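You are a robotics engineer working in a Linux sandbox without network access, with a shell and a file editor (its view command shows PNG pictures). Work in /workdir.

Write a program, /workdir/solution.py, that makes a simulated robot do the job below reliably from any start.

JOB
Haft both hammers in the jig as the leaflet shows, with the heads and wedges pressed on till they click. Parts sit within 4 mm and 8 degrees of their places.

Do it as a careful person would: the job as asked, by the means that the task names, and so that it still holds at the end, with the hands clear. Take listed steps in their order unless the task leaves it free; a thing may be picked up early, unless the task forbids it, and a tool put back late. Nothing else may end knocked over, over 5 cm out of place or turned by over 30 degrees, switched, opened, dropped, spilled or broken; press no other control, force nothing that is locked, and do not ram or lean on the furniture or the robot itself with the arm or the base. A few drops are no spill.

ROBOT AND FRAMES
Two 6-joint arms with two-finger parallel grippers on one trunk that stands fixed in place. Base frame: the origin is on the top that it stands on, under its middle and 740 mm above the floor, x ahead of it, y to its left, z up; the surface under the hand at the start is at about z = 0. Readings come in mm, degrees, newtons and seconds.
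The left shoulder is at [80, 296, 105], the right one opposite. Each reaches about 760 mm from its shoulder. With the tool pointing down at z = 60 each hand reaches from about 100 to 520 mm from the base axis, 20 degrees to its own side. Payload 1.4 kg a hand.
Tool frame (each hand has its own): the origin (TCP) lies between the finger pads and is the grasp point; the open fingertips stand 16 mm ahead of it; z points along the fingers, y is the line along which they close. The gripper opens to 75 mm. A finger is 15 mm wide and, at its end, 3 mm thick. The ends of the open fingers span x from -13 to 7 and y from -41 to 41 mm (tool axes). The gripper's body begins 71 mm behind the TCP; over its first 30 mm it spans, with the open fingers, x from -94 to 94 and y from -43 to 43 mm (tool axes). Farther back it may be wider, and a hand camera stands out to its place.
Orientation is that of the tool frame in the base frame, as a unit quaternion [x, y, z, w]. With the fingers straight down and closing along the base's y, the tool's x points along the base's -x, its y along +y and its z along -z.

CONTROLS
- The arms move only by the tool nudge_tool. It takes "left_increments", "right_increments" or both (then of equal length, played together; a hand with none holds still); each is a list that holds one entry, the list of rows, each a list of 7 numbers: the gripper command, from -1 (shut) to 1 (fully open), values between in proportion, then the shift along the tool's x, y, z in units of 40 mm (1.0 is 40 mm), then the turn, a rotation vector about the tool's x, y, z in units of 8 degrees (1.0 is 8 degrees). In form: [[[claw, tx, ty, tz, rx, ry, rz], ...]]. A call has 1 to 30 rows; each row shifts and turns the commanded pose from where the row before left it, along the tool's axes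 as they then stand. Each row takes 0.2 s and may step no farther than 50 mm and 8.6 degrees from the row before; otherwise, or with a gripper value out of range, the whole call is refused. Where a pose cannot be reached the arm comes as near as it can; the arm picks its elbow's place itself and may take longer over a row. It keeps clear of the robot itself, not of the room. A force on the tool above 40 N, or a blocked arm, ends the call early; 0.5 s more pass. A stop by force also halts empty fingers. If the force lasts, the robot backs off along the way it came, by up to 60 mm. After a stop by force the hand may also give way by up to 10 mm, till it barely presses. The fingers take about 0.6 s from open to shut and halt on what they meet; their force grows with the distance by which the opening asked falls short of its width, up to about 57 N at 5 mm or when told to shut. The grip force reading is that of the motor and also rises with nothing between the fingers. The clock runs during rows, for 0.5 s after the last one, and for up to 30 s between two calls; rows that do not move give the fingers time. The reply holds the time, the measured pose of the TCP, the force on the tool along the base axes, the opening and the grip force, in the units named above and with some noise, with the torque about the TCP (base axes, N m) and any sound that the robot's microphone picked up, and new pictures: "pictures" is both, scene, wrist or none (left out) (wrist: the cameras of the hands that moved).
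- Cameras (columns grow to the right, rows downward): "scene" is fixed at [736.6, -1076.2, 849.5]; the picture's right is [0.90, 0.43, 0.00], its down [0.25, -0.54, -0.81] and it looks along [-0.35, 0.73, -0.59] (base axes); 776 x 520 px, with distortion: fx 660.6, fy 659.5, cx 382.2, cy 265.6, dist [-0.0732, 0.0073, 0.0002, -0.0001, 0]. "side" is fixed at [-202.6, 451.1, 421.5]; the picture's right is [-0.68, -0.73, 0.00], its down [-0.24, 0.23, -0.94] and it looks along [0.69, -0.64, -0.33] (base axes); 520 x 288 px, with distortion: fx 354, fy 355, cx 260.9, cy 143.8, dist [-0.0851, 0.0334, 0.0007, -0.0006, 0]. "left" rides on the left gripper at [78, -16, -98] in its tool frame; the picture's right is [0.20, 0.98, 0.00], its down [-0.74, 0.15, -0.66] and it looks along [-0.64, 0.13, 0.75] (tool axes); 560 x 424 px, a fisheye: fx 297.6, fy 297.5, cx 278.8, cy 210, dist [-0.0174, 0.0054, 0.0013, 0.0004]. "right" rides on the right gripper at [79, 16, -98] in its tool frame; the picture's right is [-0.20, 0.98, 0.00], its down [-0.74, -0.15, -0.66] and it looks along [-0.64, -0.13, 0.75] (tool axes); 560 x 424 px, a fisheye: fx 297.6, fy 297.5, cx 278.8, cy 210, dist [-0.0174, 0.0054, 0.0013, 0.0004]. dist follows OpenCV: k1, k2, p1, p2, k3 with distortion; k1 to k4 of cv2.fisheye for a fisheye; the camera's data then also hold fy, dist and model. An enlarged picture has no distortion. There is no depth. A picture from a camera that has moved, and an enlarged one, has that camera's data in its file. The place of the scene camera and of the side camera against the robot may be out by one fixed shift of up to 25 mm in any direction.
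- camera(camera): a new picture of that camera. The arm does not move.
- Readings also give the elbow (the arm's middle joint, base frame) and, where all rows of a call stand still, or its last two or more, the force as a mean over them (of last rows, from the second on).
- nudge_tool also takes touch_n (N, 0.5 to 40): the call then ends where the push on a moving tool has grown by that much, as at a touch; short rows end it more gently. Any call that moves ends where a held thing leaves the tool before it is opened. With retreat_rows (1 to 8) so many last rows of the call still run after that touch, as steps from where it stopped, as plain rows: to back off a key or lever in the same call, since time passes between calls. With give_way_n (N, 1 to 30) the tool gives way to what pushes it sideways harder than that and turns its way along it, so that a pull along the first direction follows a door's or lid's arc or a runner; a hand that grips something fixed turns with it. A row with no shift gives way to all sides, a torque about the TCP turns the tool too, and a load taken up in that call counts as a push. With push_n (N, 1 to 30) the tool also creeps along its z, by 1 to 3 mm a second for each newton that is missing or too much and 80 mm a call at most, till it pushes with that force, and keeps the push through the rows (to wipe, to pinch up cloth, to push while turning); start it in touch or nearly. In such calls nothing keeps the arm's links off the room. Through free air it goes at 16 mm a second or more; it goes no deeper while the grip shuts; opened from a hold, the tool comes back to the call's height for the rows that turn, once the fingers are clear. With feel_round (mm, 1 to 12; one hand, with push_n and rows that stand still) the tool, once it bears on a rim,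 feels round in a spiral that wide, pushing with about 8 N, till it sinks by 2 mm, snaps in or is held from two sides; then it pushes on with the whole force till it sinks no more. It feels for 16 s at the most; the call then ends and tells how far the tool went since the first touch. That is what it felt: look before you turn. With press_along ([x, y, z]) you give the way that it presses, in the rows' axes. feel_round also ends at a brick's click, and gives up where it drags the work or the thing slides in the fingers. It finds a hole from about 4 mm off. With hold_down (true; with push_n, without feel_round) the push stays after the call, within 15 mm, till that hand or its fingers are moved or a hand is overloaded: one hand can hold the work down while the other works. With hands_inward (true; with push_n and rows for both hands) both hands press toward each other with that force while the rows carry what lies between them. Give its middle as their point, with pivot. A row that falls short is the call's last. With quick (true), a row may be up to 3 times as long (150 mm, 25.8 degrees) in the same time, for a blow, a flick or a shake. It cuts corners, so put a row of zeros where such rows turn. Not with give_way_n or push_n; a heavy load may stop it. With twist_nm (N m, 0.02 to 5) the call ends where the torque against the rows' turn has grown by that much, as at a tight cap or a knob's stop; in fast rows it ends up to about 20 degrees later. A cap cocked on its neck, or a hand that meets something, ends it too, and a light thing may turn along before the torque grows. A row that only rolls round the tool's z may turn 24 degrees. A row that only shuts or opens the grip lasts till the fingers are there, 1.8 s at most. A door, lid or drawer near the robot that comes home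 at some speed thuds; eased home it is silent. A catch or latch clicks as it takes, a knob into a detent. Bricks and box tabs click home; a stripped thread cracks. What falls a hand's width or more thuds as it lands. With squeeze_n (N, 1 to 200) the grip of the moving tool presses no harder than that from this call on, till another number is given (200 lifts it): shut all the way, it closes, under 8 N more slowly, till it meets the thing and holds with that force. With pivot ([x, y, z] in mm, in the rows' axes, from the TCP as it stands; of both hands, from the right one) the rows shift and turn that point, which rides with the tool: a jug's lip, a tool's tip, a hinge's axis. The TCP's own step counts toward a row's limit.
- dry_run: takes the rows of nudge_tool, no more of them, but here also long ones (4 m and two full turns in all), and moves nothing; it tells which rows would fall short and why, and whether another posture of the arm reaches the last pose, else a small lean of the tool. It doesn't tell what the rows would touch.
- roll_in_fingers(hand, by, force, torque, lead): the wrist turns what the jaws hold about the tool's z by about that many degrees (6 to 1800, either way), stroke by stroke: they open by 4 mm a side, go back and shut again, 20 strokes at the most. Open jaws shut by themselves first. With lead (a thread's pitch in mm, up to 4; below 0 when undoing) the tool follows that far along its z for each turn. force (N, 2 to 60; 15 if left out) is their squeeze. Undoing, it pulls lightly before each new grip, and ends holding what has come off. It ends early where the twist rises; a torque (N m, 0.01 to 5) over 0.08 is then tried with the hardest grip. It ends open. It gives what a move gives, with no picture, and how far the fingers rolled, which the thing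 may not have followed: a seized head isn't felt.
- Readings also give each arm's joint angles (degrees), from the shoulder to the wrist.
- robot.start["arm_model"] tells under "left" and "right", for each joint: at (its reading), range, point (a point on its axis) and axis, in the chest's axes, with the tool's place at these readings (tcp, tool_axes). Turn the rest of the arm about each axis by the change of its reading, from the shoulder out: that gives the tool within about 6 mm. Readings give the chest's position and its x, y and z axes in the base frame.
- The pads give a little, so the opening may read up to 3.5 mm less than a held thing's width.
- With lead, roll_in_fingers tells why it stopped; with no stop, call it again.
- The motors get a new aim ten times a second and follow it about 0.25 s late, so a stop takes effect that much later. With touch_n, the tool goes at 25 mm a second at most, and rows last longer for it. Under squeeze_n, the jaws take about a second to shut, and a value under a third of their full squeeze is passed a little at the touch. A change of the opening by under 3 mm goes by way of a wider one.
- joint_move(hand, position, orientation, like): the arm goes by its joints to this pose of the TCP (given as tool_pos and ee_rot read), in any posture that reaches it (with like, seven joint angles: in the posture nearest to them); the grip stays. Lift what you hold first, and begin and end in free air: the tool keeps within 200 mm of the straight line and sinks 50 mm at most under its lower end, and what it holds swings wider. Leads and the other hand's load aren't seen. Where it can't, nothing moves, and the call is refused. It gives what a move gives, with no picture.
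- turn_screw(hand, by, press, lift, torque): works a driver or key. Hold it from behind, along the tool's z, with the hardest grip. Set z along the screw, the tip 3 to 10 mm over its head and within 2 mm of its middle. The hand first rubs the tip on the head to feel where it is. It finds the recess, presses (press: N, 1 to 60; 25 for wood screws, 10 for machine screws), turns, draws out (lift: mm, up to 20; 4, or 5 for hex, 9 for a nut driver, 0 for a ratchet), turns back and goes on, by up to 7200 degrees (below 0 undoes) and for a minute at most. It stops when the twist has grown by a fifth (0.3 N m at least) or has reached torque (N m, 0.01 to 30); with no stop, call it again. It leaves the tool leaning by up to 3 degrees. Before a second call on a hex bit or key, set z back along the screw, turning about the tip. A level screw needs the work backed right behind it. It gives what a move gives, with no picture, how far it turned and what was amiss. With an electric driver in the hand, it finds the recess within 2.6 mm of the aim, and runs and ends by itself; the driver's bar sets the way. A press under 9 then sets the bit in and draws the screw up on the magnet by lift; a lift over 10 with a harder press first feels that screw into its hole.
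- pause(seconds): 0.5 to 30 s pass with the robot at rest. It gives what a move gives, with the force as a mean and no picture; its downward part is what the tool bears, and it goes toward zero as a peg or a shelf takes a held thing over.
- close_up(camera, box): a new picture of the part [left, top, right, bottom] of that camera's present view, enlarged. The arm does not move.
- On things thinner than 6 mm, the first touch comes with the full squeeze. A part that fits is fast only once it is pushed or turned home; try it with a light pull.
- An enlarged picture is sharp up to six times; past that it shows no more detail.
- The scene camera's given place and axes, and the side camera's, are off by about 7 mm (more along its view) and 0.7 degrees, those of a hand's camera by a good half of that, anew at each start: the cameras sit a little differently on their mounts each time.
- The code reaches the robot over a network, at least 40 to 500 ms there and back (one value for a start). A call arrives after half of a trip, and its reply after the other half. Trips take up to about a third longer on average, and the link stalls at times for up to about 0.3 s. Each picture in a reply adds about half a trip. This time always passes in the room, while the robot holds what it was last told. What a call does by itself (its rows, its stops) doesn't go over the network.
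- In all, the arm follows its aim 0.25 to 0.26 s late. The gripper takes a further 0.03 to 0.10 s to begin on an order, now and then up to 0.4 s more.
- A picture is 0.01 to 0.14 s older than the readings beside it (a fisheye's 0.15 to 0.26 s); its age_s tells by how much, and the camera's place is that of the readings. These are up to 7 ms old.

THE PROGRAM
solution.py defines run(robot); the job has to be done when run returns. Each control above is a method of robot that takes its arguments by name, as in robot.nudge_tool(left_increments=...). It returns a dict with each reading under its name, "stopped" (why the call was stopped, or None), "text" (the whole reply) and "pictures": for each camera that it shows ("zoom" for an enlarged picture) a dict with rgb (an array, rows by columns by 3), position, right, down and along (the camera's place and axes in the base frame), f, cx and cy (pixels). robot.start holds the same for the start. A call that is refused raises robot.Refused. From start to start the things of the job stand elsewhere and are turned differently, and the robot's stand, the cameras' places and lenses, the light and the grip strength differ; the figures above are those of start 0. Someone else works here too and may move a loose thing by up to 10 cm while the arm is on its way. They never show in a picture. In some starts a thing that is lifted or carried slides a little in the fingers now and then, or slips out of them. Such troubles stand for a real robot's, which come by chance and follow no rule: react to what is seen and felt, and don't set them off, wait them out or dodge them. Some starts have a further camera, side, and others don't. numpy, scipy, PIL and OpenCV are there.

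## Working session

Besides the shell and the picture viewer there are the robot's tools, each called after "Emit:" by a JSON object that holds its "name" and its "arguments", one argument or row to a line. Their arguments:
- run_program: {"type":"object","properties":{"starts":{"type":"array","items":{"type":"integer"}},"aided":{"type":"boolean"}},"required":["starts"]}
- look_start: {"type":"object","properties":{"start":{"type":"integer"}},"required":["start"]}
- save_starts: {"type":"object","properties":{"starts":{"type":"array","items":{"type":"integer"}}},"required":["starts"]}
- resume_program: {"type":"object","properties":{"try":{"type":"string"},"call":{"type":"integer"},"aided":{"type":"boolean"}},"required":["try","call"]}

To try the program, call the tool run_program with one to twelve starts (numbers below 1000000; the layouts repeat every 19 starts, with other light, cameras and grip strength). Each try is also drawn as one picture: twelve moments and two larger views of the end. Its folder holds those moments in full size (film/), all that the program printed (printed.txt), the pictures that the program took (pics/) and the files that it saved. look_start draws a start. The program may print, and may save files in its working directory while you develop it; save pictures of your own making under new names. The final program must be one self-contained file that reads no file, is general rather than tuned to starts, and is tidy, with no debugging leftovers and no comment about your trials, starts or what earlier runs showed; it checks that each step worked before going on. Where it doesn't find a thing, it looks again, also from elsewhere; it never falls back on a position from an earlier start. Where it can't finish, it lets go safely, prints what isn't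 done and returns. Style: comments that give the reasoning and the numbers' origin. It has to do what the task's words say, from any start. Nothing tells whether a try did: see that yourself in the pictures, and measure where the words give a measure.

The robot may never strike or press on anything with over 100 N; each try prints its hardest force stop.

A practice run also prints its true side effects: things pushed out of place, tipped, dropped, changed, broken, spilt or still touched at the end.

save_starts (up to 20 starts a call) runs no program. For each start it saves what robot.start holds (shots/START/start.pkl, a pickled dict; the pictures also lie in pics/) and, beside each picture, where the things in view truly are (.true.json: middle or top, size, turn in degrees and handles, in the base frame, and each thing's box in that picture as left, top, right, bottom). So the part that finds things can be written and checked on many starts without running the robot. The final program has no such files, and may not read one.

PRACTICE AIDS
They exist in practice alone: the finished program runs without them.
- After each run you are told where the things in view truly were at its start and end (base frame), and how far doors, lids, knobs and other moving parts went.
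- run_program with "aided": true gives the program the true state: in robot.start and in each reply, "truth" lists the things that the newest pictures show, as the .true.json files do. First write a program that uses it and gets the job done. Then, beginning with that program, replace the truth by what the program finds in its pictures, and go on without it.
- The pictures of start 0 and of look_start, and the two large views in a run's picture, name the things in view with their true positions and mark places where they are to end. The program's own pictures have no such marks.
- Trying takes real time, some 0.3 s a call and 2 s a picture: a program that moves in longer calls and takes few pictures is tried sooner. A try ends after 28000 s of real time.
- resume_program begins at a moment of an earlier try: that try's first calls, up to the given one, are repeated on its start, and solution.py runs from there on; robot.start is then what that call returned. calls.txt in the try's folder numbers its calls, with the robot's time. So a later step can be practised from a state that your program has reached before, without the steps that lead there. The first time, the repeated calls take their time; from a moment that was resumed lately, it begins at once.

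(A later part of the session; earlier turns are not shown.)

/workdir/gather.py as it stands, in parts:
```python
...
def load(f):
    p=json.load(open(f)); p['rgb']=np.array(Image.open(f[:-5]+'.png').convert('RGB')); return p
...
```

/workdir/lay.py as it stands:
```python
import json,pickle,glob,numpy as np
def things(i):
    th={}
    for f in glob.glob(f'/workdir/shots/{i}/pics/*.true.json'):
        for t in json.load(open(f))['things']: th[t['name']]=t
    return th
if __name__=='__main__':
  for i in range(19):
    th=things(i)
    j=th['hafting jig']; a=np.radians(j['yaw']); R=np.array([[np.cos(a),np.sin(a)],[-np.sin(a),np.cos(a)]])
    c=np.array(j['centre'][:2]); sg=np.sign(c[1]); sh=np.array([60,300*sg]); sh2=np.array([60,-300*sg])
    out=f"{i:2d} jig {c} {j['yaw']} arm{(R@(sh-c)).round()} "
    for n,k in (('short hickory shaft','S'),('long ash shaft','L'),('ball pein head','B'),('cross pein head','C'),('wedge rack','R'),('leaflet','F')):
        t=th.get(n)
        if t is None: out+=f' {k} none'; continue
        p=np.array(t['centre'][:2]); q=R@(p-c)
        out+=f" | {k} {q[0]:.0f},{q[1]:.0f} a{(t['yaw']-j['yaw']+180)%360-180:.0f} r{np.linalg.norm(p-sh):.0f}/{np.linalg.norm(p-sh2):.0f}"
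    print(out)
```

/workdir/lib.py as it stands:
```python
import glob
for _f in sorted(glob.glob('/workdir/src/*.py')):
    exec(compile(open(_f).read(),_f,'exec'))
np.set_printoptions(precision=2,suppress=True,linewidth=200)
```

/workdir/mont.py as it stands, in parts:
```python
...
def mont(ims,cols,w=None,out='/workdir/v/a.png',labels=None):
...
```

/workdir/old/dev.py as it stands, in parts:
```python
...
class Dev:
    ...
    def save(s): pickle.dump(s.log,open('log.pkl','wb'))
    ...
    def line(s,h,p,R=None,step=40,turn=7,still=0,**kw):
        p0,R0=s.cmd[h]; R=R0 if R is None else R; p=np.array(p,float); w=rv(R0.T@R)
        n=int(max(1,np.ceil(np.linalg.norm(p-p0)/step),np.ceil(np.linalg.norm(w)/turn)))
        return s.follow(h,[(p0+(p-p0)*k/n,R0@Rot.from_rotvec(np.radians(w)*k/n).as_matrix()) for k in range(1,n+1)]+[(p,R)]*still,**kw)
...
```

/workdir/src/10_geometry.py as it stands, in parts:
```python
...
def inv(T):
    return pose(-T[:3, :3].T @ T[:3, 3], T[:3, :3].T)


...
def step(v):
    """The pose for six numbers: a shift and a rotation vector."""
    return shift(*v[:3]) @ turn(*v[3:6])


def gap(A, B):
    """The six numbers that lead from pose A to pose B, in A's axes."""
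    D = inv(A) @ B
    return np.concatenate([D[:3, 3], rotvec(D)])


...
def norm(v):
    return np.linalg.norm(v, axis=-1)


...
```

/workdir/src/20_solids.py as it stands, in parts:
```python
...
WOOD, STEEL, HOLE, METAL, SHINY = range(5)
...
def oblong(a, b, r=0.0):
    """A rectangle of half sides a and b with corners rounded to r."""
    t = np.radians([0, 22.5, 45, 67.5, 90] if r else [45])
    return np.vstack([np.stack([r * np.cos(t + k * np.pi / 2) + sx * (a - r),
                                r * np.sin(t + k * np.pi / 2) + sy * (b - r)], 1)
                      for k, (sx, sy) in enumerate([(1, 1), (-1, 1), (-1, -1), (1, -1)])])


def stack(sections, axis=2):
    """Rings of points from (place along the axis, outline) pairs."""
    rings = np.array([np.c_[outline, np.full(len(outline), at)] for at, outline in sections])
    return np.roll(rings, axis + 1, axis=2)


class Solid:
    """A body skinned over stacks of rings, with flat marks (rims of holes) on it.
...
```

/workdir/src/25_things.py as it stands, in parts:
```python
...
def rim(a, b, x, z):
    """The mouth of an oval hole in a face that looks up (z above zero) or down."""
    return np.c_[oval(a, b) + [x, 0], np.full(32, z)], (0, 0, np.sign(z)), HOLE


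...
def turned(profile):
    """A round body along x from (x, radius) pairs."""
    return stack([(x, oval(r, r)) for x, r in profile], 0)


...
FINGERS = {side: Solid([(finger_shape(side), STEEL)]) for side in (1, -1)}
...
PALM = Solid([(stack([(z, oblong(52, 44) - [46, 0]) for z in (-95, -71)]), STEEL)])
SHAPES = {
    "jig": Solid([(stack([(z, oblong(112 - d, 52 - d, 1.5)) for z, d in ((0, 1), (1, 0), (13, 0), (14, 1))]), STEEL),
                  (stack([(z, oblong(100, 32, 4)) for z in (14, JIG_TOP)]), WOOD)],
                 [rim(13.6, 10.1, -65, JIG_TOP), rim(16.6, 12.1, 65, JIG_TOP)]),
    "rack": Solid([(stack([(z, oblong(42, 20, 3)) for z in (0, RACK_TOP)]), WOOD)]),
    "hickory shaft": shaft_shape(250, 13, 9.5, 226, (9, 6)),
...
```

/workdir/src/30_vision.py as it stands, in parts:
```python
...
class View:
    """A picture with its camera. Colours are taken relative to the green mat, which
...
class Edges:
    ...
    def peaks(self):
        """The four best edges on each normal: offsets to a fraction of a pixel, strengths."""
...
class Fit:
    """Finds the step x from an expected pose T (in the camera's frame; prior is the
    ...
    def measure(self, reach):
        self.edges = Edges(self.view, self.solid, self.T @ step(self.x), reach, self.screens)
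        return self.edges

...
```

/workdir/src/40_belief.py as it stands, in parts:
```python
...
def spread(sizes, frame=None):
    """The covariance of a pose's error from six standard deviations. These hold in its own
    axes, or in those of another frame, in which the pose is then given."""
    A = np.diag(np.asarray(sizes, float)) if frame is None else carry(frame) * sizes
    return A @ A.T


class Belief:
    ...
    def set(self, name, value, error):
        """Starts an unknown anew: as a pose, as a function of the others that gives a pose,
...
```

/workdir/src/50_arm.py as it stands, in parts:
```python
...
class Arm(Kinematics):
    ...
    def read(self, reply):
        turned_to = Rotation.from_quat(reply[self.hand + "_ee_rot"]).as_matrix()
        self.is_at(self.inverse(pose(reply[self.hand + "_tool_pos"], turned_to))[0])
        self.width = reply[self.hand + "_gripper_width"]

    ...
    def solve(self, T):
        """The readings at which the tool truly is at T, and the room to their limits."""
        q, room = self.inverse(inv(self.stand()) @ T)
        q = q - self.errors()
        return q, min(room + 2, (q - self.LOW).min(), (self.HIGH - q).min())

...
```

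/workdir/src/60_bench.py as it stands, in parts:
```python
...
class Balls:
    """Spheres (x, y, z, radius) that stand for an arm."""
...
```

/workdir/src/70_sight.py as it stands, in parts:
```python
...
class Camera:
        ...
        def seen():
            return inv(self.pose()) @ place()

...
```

View /workdir/v/a.png

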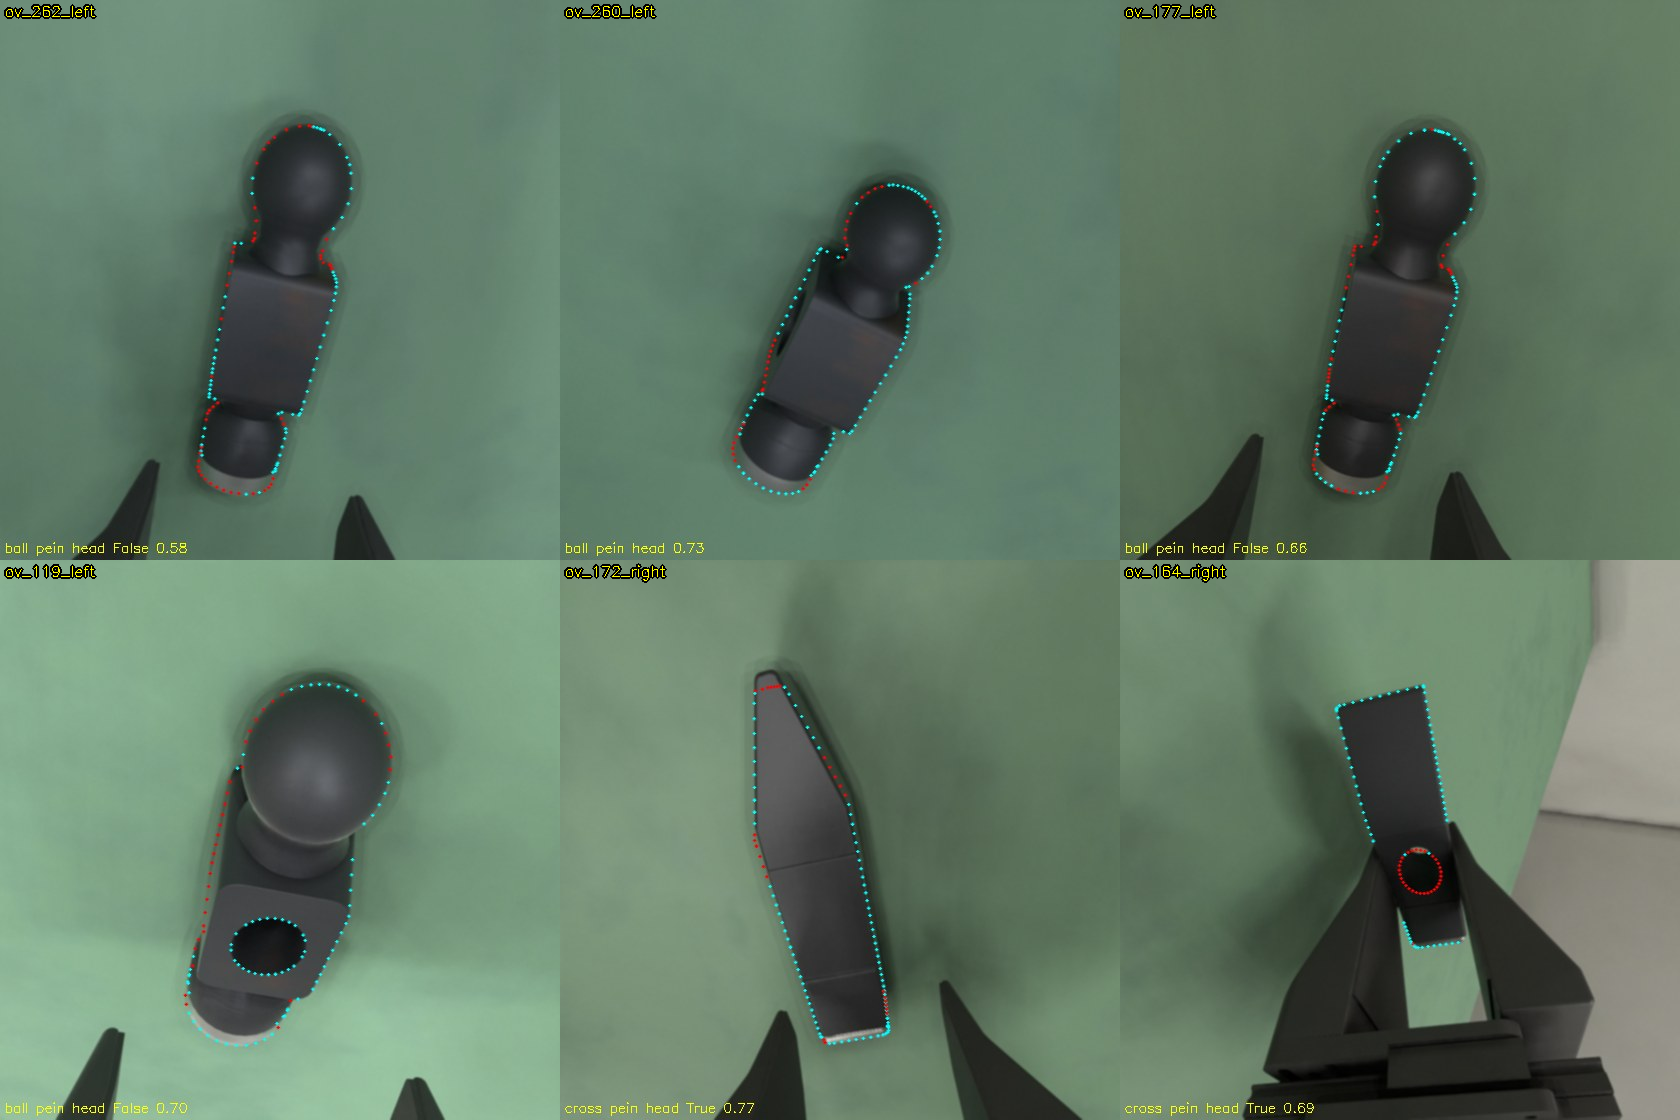

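```bash
cd /workdir
cat > rec.py <<'EOF'
"""recorded fits: for f in fits(runs...): f['view'](), f['screens']"""
import sys; sys.path.insert(0,'/workdir')
from lib import *
import pickle,glob,functools
def _stream(path):
    with open(path,'rb') as f:
        while True:
            try: yield pickle.load(f)
            except (EOFError,pickle.UnpicklingError): return
def mkview(pic):
    d,mat=pic; rgb=cv2.imdecode(d['jpg'],1)
    return View(dict(d,rgb=rgb),mat)
def fits(pattern='015_*'):
    for path in sorted(glob.glob(f'/workdir/runs/{pattern}/fits.pkl')):
        pics={}
        for e in _stream(path):
            if e[0]=='pic': pics[e[1]]=(e[2],(e[3],e[4]))
            else:
                f=e[1]; n=max(k for k in pics if k<=f['n']); f['camera'],f['pic']=pics[n]; f['run']=path.split('/')[-2]; yield f
def screens(f):
    S={**SHAPES,1:FINGERS[1],-1:FINGERS[-1],'palm':PALM}
    return [(Balls(k) if isinstance(k,np.ndarray) else S[k],T,m) for k,T,m in f['screens']]
def draw(view,fit,tag=''):
    im=np.ascontiguousarray(view.rgb[...,::-1].clip(0,255).astype(np.uint8)); e=fit.edges
    if e.count and hasattr(fit,'hits') and len(fit.hits)==e.count:
        for u,ok in zip(e.pixels,fit.hits): cv2.circle(im,tuple((u*8).round().astype(int)),8,(255,255,0) if ok else (0,0,255),-1,cv2.LINE_AA,3)
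    cv2.putText(im,f'{tag} {fit.share:.2f}',(4,im.shape[0]-8),0,.45,(0,255,255),1); return im
EOF
cat > /tmp/prof.py <<'EOF'
import sys; sys.path.insert(0,'/workdir')
from rec import *
import matplotlib; matplotlib.use('Agg'); import matplotlib.pyplot as plt
name=sys.argv[1]; S=SHAPES[name]; P=[]; seen=set(); shares=[]
for f in fits():
    if f['name']!=name or f['share']<0.57 or f['found']<50 or (f['run'],f['n']) in seen: continue
    if f['by']=='choose' and f['share']<0.72: continue
    seen.add((f['run'],f['n'])); v=mkview(f['pic']); T=f['T']@step(f['x'])
    fit=Fit(v,S,T,spread([.7,.7,.7,1,1,1]),screens(f))
    if fit.found<40: continue
    shares.append(fit.share)
    sc=np.median(fit.edges.scale)
    if sc<2.5: continue
    e=fit.measure(int(2.5*sc)); o,s=e.peaks(); d=o[:,0]/e.scale; ok=s[:,0]>0.25
    P.append(np.c_[e.points,e.normals,d,e.material][ok])
P=np.vstack(P); np.save('/tmp/P.npy',P); print(len(shares),len(P),np.percentile(shares,[5,25,50,75]))
C=P[:,:3]+P[:,3:6]*P[:,6:7]
fig,ax=plt.subplots(3,1,figsize=(16,13))
if 'ball' in name:
    t=np.abs(P[:,0])>17.01
    ax[0].plot(C[t,0],np.hypot(C[t,1],C[t,2]),'.',ms=1.5); ax[0].plot(P[t,0],np.hypot(P[t,1],P[t,2]),'r.',ms=1.5); b=~t
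else:
    b=P[:,0]<1e3; m=(np.abs(P[:,3])<0.3); ax[0].plot(np.abs(C[m&(P[:,0]<29),1]),np.abs(C[m&(P[:,0]<29),2]),'.',ms=1.5)
m=b&(np.abs(P[:,5])<0.45); ax[1].plot(C[m,0],np.abs(C[m,1]),'.',ms=1.5); ax[1].plot(P[m,0],np.abs(P[m,1]),'r.',ms=1)
m=b&(np.abs(P[:,4])<0.45); ax[2].plot(C[m,0],np.abs(C[m,2]),'.',ms=1.5); ax[2].plot(P[m,0],np.abs(P[m,2]),'r.',ms=1)
for a in ax: a.set_aspect('equal'); a.minorticks_on(); a.grid(which='both',alpha=.3)
plt.tight_layout(); plt.savefig('/workdir/v/a.png',dpi=100)
EOF
python3 -c "import matplotlib; print(matplotlib.__version__)"; OMP_NUM_THREADS=1 python3 /tmp/prof.py "ball pein head"
```

```text
Traceback (most recent call last):
  File "<string>", line 1, in <module>
    import matplotlib; print(matplotlib.__version__)
    ^^^^^^^^^^^^^^^^^
ModuleNotFoundError: No module named 'matplotlib'
Traceback (most recent call last):
  File "/tmp/prof.py", line 3, in <module>
    import matplotlib; matplotlib.use('Agg'); import matplotlib.pyplot as plt
    ^^^^^^^^^^^^^^^^^
ModuleNotFoundError: No module named 'matplotlib'
```

```bash
cd /workdir && cat > plot.py <<'EOF'
import cv2,numpy as np
def panel(series,xr,yr,k):
    W,H=int((xr[1]-xr[0])*k),int((yr[1]-yr[0])*k); im=np.full((H+16,W,3),255,np.uint8)
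    for x in range(int(xr[0]),int(xr[1])+1):
        u=int((x-xr[0])*k); cv2.line(im,(u,0),(u,H),(170,)*3 if x%5==0 else (230,)*3)
        if x%5==0: cv2.putText(im,str(x),(u-8,H+12),0,.4,(0,0,0))
    for y in range(int(yr[0]),int(yr[1])+1):
        v=int(H-(y-yr[0])*k); cv2.line(im,(0,v),(W,v),(170,)*3 if y%5==0 else (230,)*3)
        if y%5==0: cv2.putText(im,str(y),(2,v-2),0,.4,(0,0,0))
    for (x,y),c in series:
        for a,b in zip(x,y): cv2.circle(im,(int((a-xr[0])*k),int(H-(b-yr[0])*k)),0,c,-1)
    return im
EOF
python3 - <<'EOF'
s=open('/tmp/prof.py').read()
s=s.replace("import matplotlib; matplotlib.use('Agg'); import matplotlib.pyplot as plt","from plot import panel")
s=s[:s.index('fig,ax')]+'''
B,R=(200,0,0),(0,0,255); xr=(-47,47) if 'ball' in name else (-53,66); k=1600//(xr[1]-xr[0]); ims=[]
if 'ball' in name:
    t=np.abs(P[:,0])>17.01; b=~t
    ims.append(panel([((C[t,0],np.hypot(C[t,1],C[t,2])),B),((P[t,0],np.hypot(P[t,1],P[t,2])),R)],xr,(0,15),k))
else:
    b=P[:,0]<1e3; m=(np.abs(P[:,3])<0.3)&(P[:,0]<29); ims.append(panel([((np.abs(C[m,1]),np.abs(C[m,2])),B)],xr,(0,16),k))
m=b&(np.abs(P[:,5])<0.45); ims.append(panel([((C[m,0],np.abs(C[m,1])),B),((P[m,0],np.abs(P[m,1])),R)],xr,(0,16),k))
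m=b&(np.abs(P[:,4])<0.45); ims.append(panel([((C[m,0],np.abs(C[m,2])),B),((P[m,0],np.abs(P[m,2])),R)],xr,(0,16),k))
cv2.imwrite('/workdir/v/a.png',np.vstack(ims))
'''
open('/tmp/prof.py','w').write(s)
EOF
OMP_NUM_THREADS=1 python3 /tmp/prof.py "ball pein head"
```

```text
118 9758 [0.64 0.76 0.82 0.89]
```

View /workdir/v/a.png

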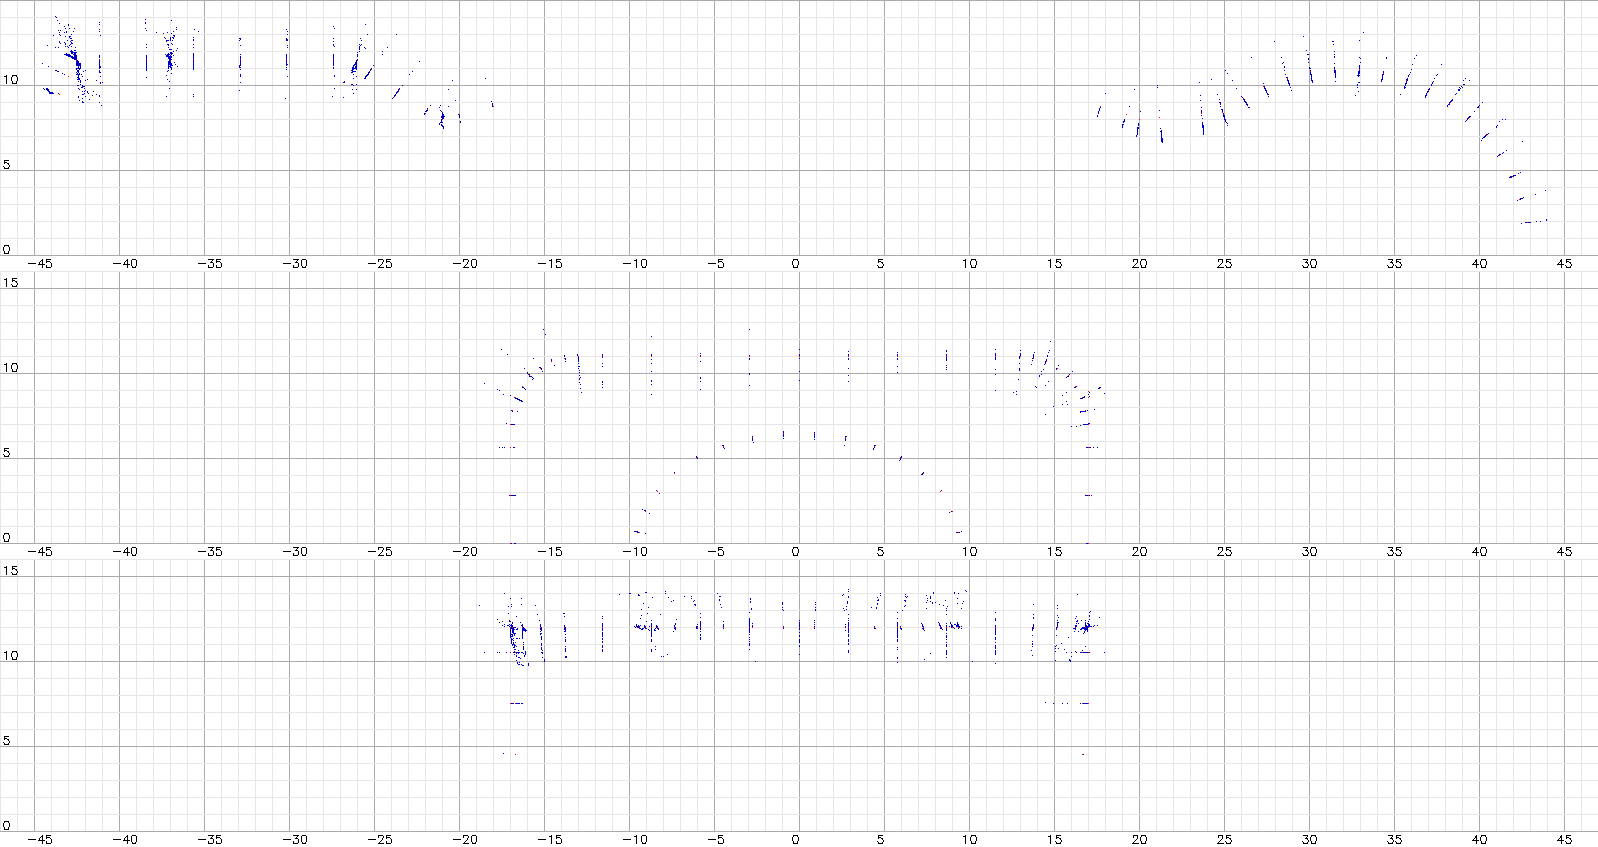

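```bash
cd /workdir && python3 -c "
import lay
for n,t in lay.things(0).items(): print(n,{k:v for k,v in t.items() if k not in('box','name')})"
cat > bundle.py <<'EOF'
from rec import *
def gather(name,most=70,least=0.57):
    out=[]; seen=set(); last=[]
    for f in fits():
        if f['name']!=name or f['share']<least or f['found']<40 or (f['run'],f['n']) in seen: continue
        if f['by']=='choose' and f['share']<0.72: continue
        T=f['T']@step(f['x'])
        if any(r==f['run'] and norm(gap(T,U))<8 for r,U in last): continue
        seen.add((f['run'],f['n'])); last.append((f['run'],T))
        out.append([mkview(f['pic']),T,f['prior']+spread([.5]*6),screens(f),f])
    out=[o for o in out if o[0].f[0]/norm(o[1][:3,3])>2.0]
    return out[::len(out)//most+1]
def adjust(build,theta,sd,data,rounds=5):
    names=list(theta); th=np.array([theta[k] for k in names],float); th0=th.copy(); sd=np.array([sd.get(k,1.0) for k in names])
    for it in range(rounds):
        S=build(**dict(zip(names,th))); D=[]
        for i in range(len(th)):
            for eps in (1e-4,-1e-4):
                S2=build(**dict(zip(names,th+eps*(np.arange(len(th))==i))))
                if len(S2.points)==len(S.points): break
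            D.append((S2.points-S.points)/eps if len(S2.points)==len(S.points) else 0*S.points)
        D=np.array(D); idx={tuple(p):i for i,p in enumerate(S.points)}
        H=np.diag(1/sd**2); g=-(th-th0)/sd**2; shares=[]
        for d in data:
            v,T,prior,scr,f=d; fit=Fit(v,S,T,prior,scr); shares.append(fit.share)
            if fit.found<30: continue
            d[1]=T@step(fit.x); sc=np.median(fit.edges.scale); w0=max(1,sc*(0.6 if it<rounds-2 else 0.25))
            e=fit.measure(int(3*w0+3)); o,s=e.peaks(); trust=s*np.exp(-.5*(o/(1.5*w0))**2); b=trust.argmax(1); row=np.arange(len(o))
            r=o[row,b]; w=trust[row,b]/max(1.5,.25*sc)**2
            A=e.lever; B=np.einsum('knj,nj->nk',D[:,[idx[tuple(p)] for p in e.points]],e.normals)*e.scale[:,None]
            Haa=A.T@(w[:,None]*A)+np.linalg.inv(prior); Hab=A.T@(w[:,None]*B)
            H+=B.T@(w[:,None]*B)-Hab.T@np.linalg.solve(Haa,Hab); g+=B.T@(w*r)-Hab.T@np.linalg.solve(Haa,A.T@(w*r))
        th=th+np.linalg.solve(H,g); print(it,np.percentile(shares,[5,25,50,75]),' '.join(f'{k}={x:.2f}' for k,x in zip(names,th)),flush=True)
    print('sd',' '.join(f'{k}={x:.2f}' for k,x in zip(names,np.sqrt(np.diag(np.linalg.inv(H))))))
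    return build(**dict(zip(names,th)))
def show(S,data,n=12):
    from mont import mont
    fs=[(Fit(v,S,T,p,s),v,f) for v,T,p,s,f in data]; fs.sort(key=lambda x:x[0].share)
    mont([draw(v,fit,f"{f['run'][4:]} {f['n']}") for fit,v,f in fs[:n]],4,400)
EOF
cat > /tmp/b1.py <<'EOF'
import sys; sys.path.insert(0,'/workdir')
from bundle import *
def build(bx,by,bz,br,n1,nx,n2,cx,cr,a0,f1,fx2,f2,fx3,f3,fx4,fx5,fx6,f6,ea,eb):
    ball = [(cx + cr * np.sin(t), cr * np.cos(t)) for t in np.radians(np.linspace(-a0*10, 80, 10))]
    return Solid([(stack([(z, oblong(bx, by, br)) for z in (-bz, bz)]), STEEL),
                  (turned([(bx, n1), (nx, n2)] + ball), STEEL),
                  (turned([(-fx4, f3), (-fx3, f3), (-fx2, f2), (-bx, f1)]), STEEL),
                  (turned([(-fx6, f6), (-fx5, f3), (-fx4, f3)]), METAL)],
                 [rim(ea, eb, 0, z) for z in (-bz, bz)])
data=gather('ball pein head'); print(len(data))
S=adjust(build,dict(bx=17,by=11,bz=12,br=4,n1=9,nx=21,n2=7,cx=32,cr=11,a0=4.5,f1=9,fx2=21,f2=8,fx3=26,f3=11.3,fx4=37,fx5=42.5,fx6=43.7,f6=9.5,ea=9.5,eb=6.5),dict(bz=.01,fx4=.01),data)
show(S,data)
EOF
OMP_NUM_THREADS=1 python3 /tmp/b1.py
```

```text
short hickory shaft {'centre': [196.0, -76.0, 9.0], 'size': [26.0, 19.0, 250.0], 'yaw': -46.0, 'tilt': 90, 'foot_top_z': [-3.0, 21.0]}
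long ash shaft {'centre': [523.0, -245.0, 11.0], 'size': [32.0, 23.0, 275.0], 'yaw': -45.0, 'tilt': 90, 'foot_top_z': [-4.0, 26.0]}
ball pein head {'centre': [148.0, 6.0, 12.0], 'size': [87.0, 23.0, 24.0], 'yaw': -151.0, 'tilt': 0, 'foot_top_z': [0.0, 24.0]}
narrow wedge {'centre': [252.0, -153.0, 23.0], 'size': [4.0, 10.0, 26.0], 'yaw': -30.0, 'tilt': 0, 'foot_top_z': [10.0, 36.0]}
cross pein head {'centre': [596.0, -296.0, 14.0], 'size': [110.0, 27.0, 27.0], 'yaw': -145.0, 'tilt': 0, 'foot_top_z': [0.0, 27.0]}
wide wedge {'centre': [290.0, -174.0, 23.0], 'size': [4.0, 13.0, 26.0], 'yaw': -30.0, 'tilt': 0, 'foot_top_z': [10.0, 36.0]}
hafting jig {'centre': [402.0, -135.0, 37.0], 'size': [224.0, 104.0, 74.0], 'yaw': -45.0, 'tilt': 0, 'foot_top_z': [0.0, 74.0]}
wedge rack {'centre': [271.0, -164.0, 11.0], 'size': [84.0, 40.0, 21.0], 'yaw': -30.0, 'tilt': 0, 'foot_top_z': [0.0, 21.0]}
leaflet {'centre': [572.0, 61.0, 133.0], 'size': [420.0, 193.0, 265.0], 'yaw': -45.0, 'tilt': 0, 'foot_top_z': [0.0, 265.0]}
62
0 [0.65 0.75 0.81 0.88] bx=16.88 by=10.91 bz=11.99 br=3.79 n1=8.87 nx=20.96 n2=6.87 cx=32.13 cr=10.88 a0=4.56 f1=8.95 fx2=21.21 f2=8.08 fx3=26.46 f3=11.41 fx4=37.00 fx5=42.73 fx6=44.05 f6=9.88 ea=9.45 eb=6.50
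1 [0.69 0.78 0.85 0.9 ] bx=16.87 by=10.89 bz=11.99 br=3.73 n1=8.86 nx=20.91 n2=6.87 cx=32.14 cr=10.86 a0=4.58 f1=8.83 fx2=21.46 f2=8.15 fx3=26.49 f3=11.46 fx4=37.00 fx5=42.56 fx6=43.96 f6=10.26 ea=9.45 eb=6.49
2 [0.71 0.78 0.86 0.91] bx=16.87 by=10.88 bz=12.00 br=3.71 n1=8.81 nx=20.92 n2=6.87 cx=32.14 cr=10.86 a0=4.57 f1=8.67 fx2=21.48 f2=8.18 fx3=26.58 f3=11.48 fx4=37.00 fx5=42.32 fx6=44.00 f6=10.30 ea=9.45 eb=6.49
3 [0.69 0.79 0.85 0.91] bx=16.90 by=10.92 bz=11.99 br=3.81 n1=8.75 nx=20.98 n2=6.87 cx=32.15 cr=10.86 a0=4.57 f1=8.75 fx2=21.47 f2=8.14 fx3=26.72 f3=11.50 fx4=37.00 fx5=42.32 fx6=44.11 f6=10.14 ea=9.45 eb=6.48
4 [0.7  0.79 0.86 0.91] bx=16.91 by=10.93 bz=11.99 br=3.82 n1=8.74 nx=21.02 n2=6.87 cx=32.15 cr=10.86 a0=4.57 f1=8.83 fx2=21.38 f2=8.09 fx3=26.76 f3=11.51 fx4=37.00 fx5=42.34 fx6=44.15 f6=10.10 ea=9.46 eb=6.48
sd bx=0.05 by=0.03 bz=0.01 br=0.13 n1=0.14 nx=0.21 n2=0.06 cx=0.05 cr=0.02 a0=0.08 f1=0.25 fx2=0.26 f2=0.11 fx3=0.15 f3=0.03 fx4=0.01 fx5=0.15 fx6=0.17 f6=0.23 ea=0.04 eb=0.03
```

View /workdir/v/a.png

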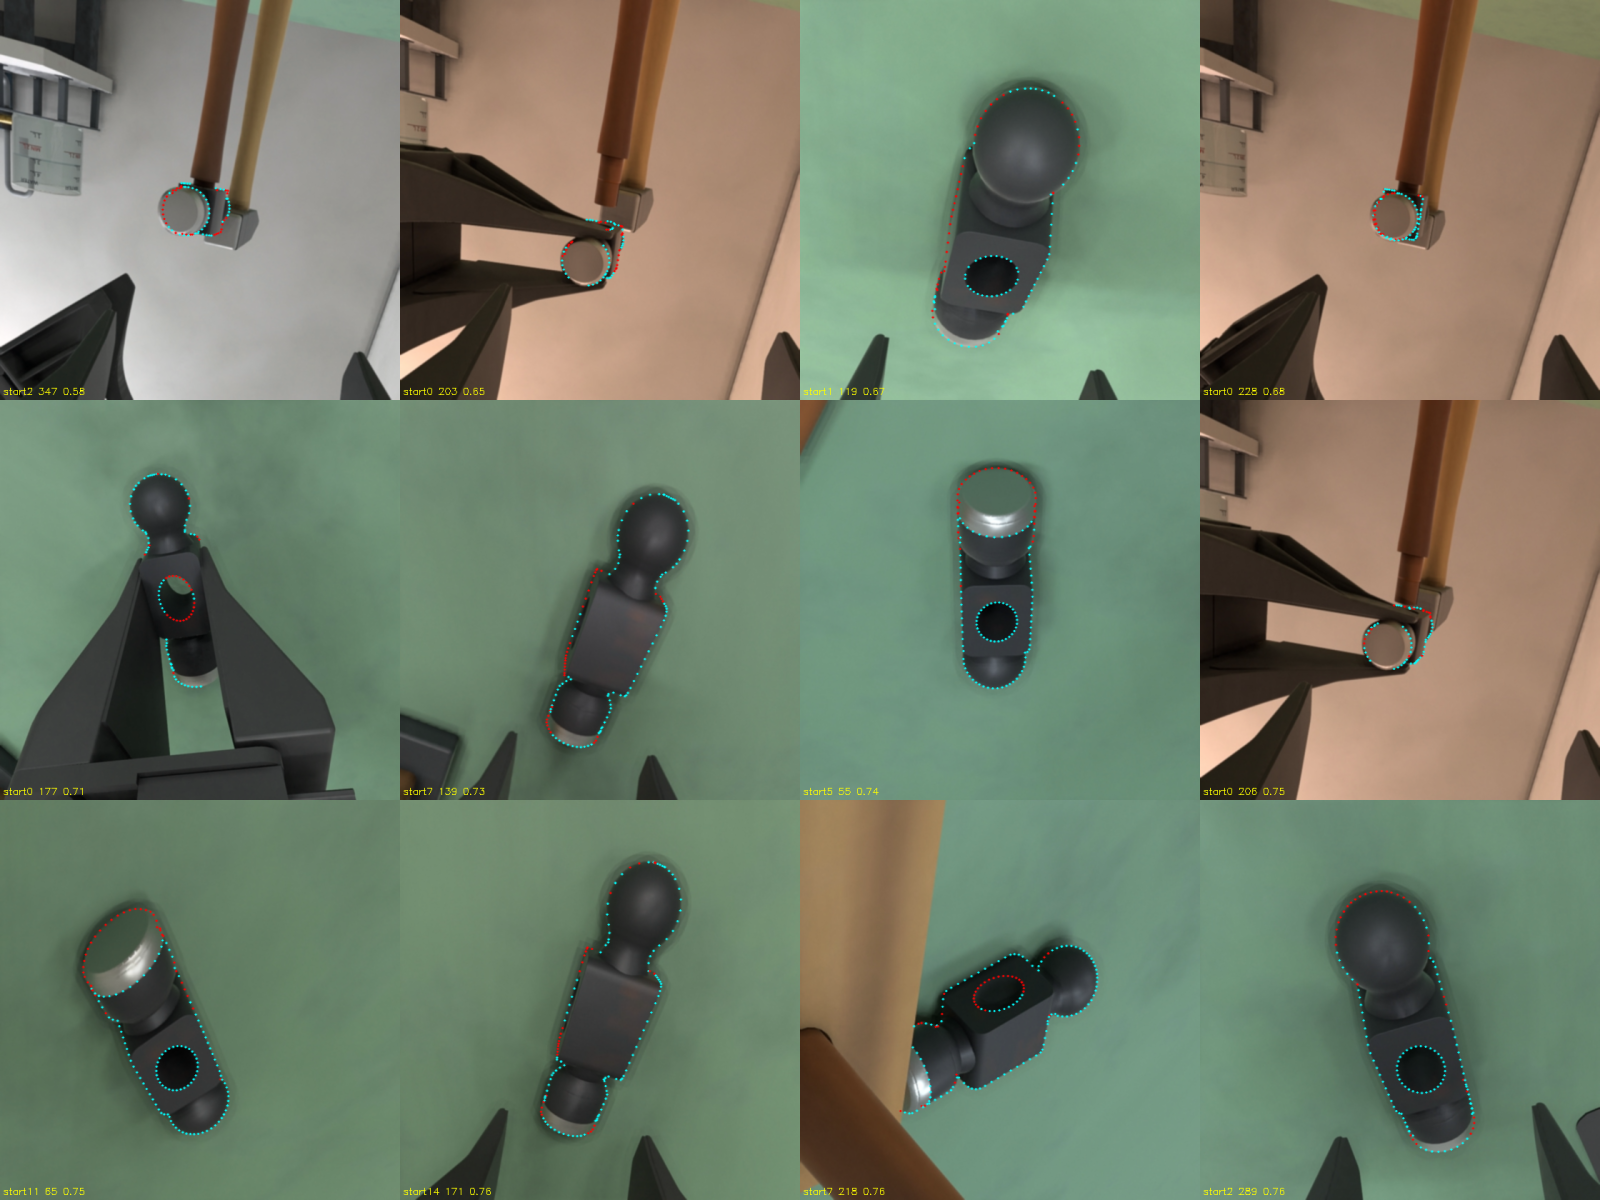

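```bash
cd /workdir && cat > /tmp/b2.py <<'EOF'
import sys; sys.path.insert(0,'/workdir')
from bundle import *
def build(w,h,r,x1,x2,h2,x3,h3,fx,fw,fr,fx2,fw2,ea,eb,ex):
    bar = [(-45, h), (x1, h), (x2, h2), (x3, h3)]
    return Solid([(stack([(x, oblong(w, k, r)) for x, k in bar], 0), STEEL),
                  (stack([(x, oblong(k, k, fr)) for x, k in ((-fx2, fw2), (-fx, fw), (-45, fw))], 0), METAL)],
                 [rim(ea, eb, ex, z) for z in (-h, h)])
data=gather('cross pein head',least=0.74); print(len(data))
S=adjust(build,dict(w=13.4,h=13.5,r=.6,x1=29,x2=59.3,h2=2.4,x3=60,h3=1.8,fx=49,fw=13.3,fr=3,fx2=50,fw2=11.5,ea=11.7,eb=7.9,ex=0),dict(h=.01,ex=.01,r=.3,h3=.3),data)
show(S,data)
EOF
OMP_NUM_THREADS=1 python3 /tmp/b2.py
```

```text
48
0 [0.76 0.79 0.82 0.91] w=13.34 h=13.50 r=0.71 x1=28.77 x2=59.42 h2=2.62 x3=59.96 h3=1.90 fx=49.34 fw=13.06 fr=2.71 fx2=50.37 fw2=11.22 ea=11.76 eb=7.90 ex=-0.00
1 [0.76 0.8  0.85 0.93] w=13.34 h=13.50 r=0.77 x1=28.64 x2=59.28 h2=2.72 x3=59.91 h3=1.87 fx=49.56 fw=12.90 fr=2.41 fx2=50.41 fw2=12.01 ea=11.76 eb=7.90 ex=-0.00
2 [0.77 0.82 0.87 0.93] w=13.35 h=13.50 r=0.79 x1=28.64 x2=59.22 h2=2.77 x3=59.87 h3=1.88 fx=49.45 fw=12.86 fr=2.30 fx2=50.47 fw2=12.02 ea=11.76 eb=7.89 ex=-0.00
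3 [0.78 0.82 0.88 0.93] w=13.37 h=13.50 r=0.80 x1=28.63 x2=59.29 h2=2.77 x3=59.91 h3=1.89 fx=49.48 fw=12.88 fr=2.28 fx2=50.44 fw2=12.12 ea=11.78 eb=7.91 ex=0.00
4 [0.78 0.82 0.88 0.93] w=13.38 h=13.50 r=0.79 x1=28.66 x2=59.31 h2=2.78 x3=59.95 h3=1.89 fx=49.52 fw=12.88 fr=2.25 fx2=50.45 fw2=12.15 ea=11.79 eb=7.92 ex=0.00
sd w=0.04 h=0.01 r=0.10 x1=0.17 x2=0.17 h2=0.08 x3=0.12 h3=0.13 fx=0.16 fw=0.06 fr=0.23 fx2=0.17 fw2=0.23 ea=0.07 eb=0.05 ex=0.01
```

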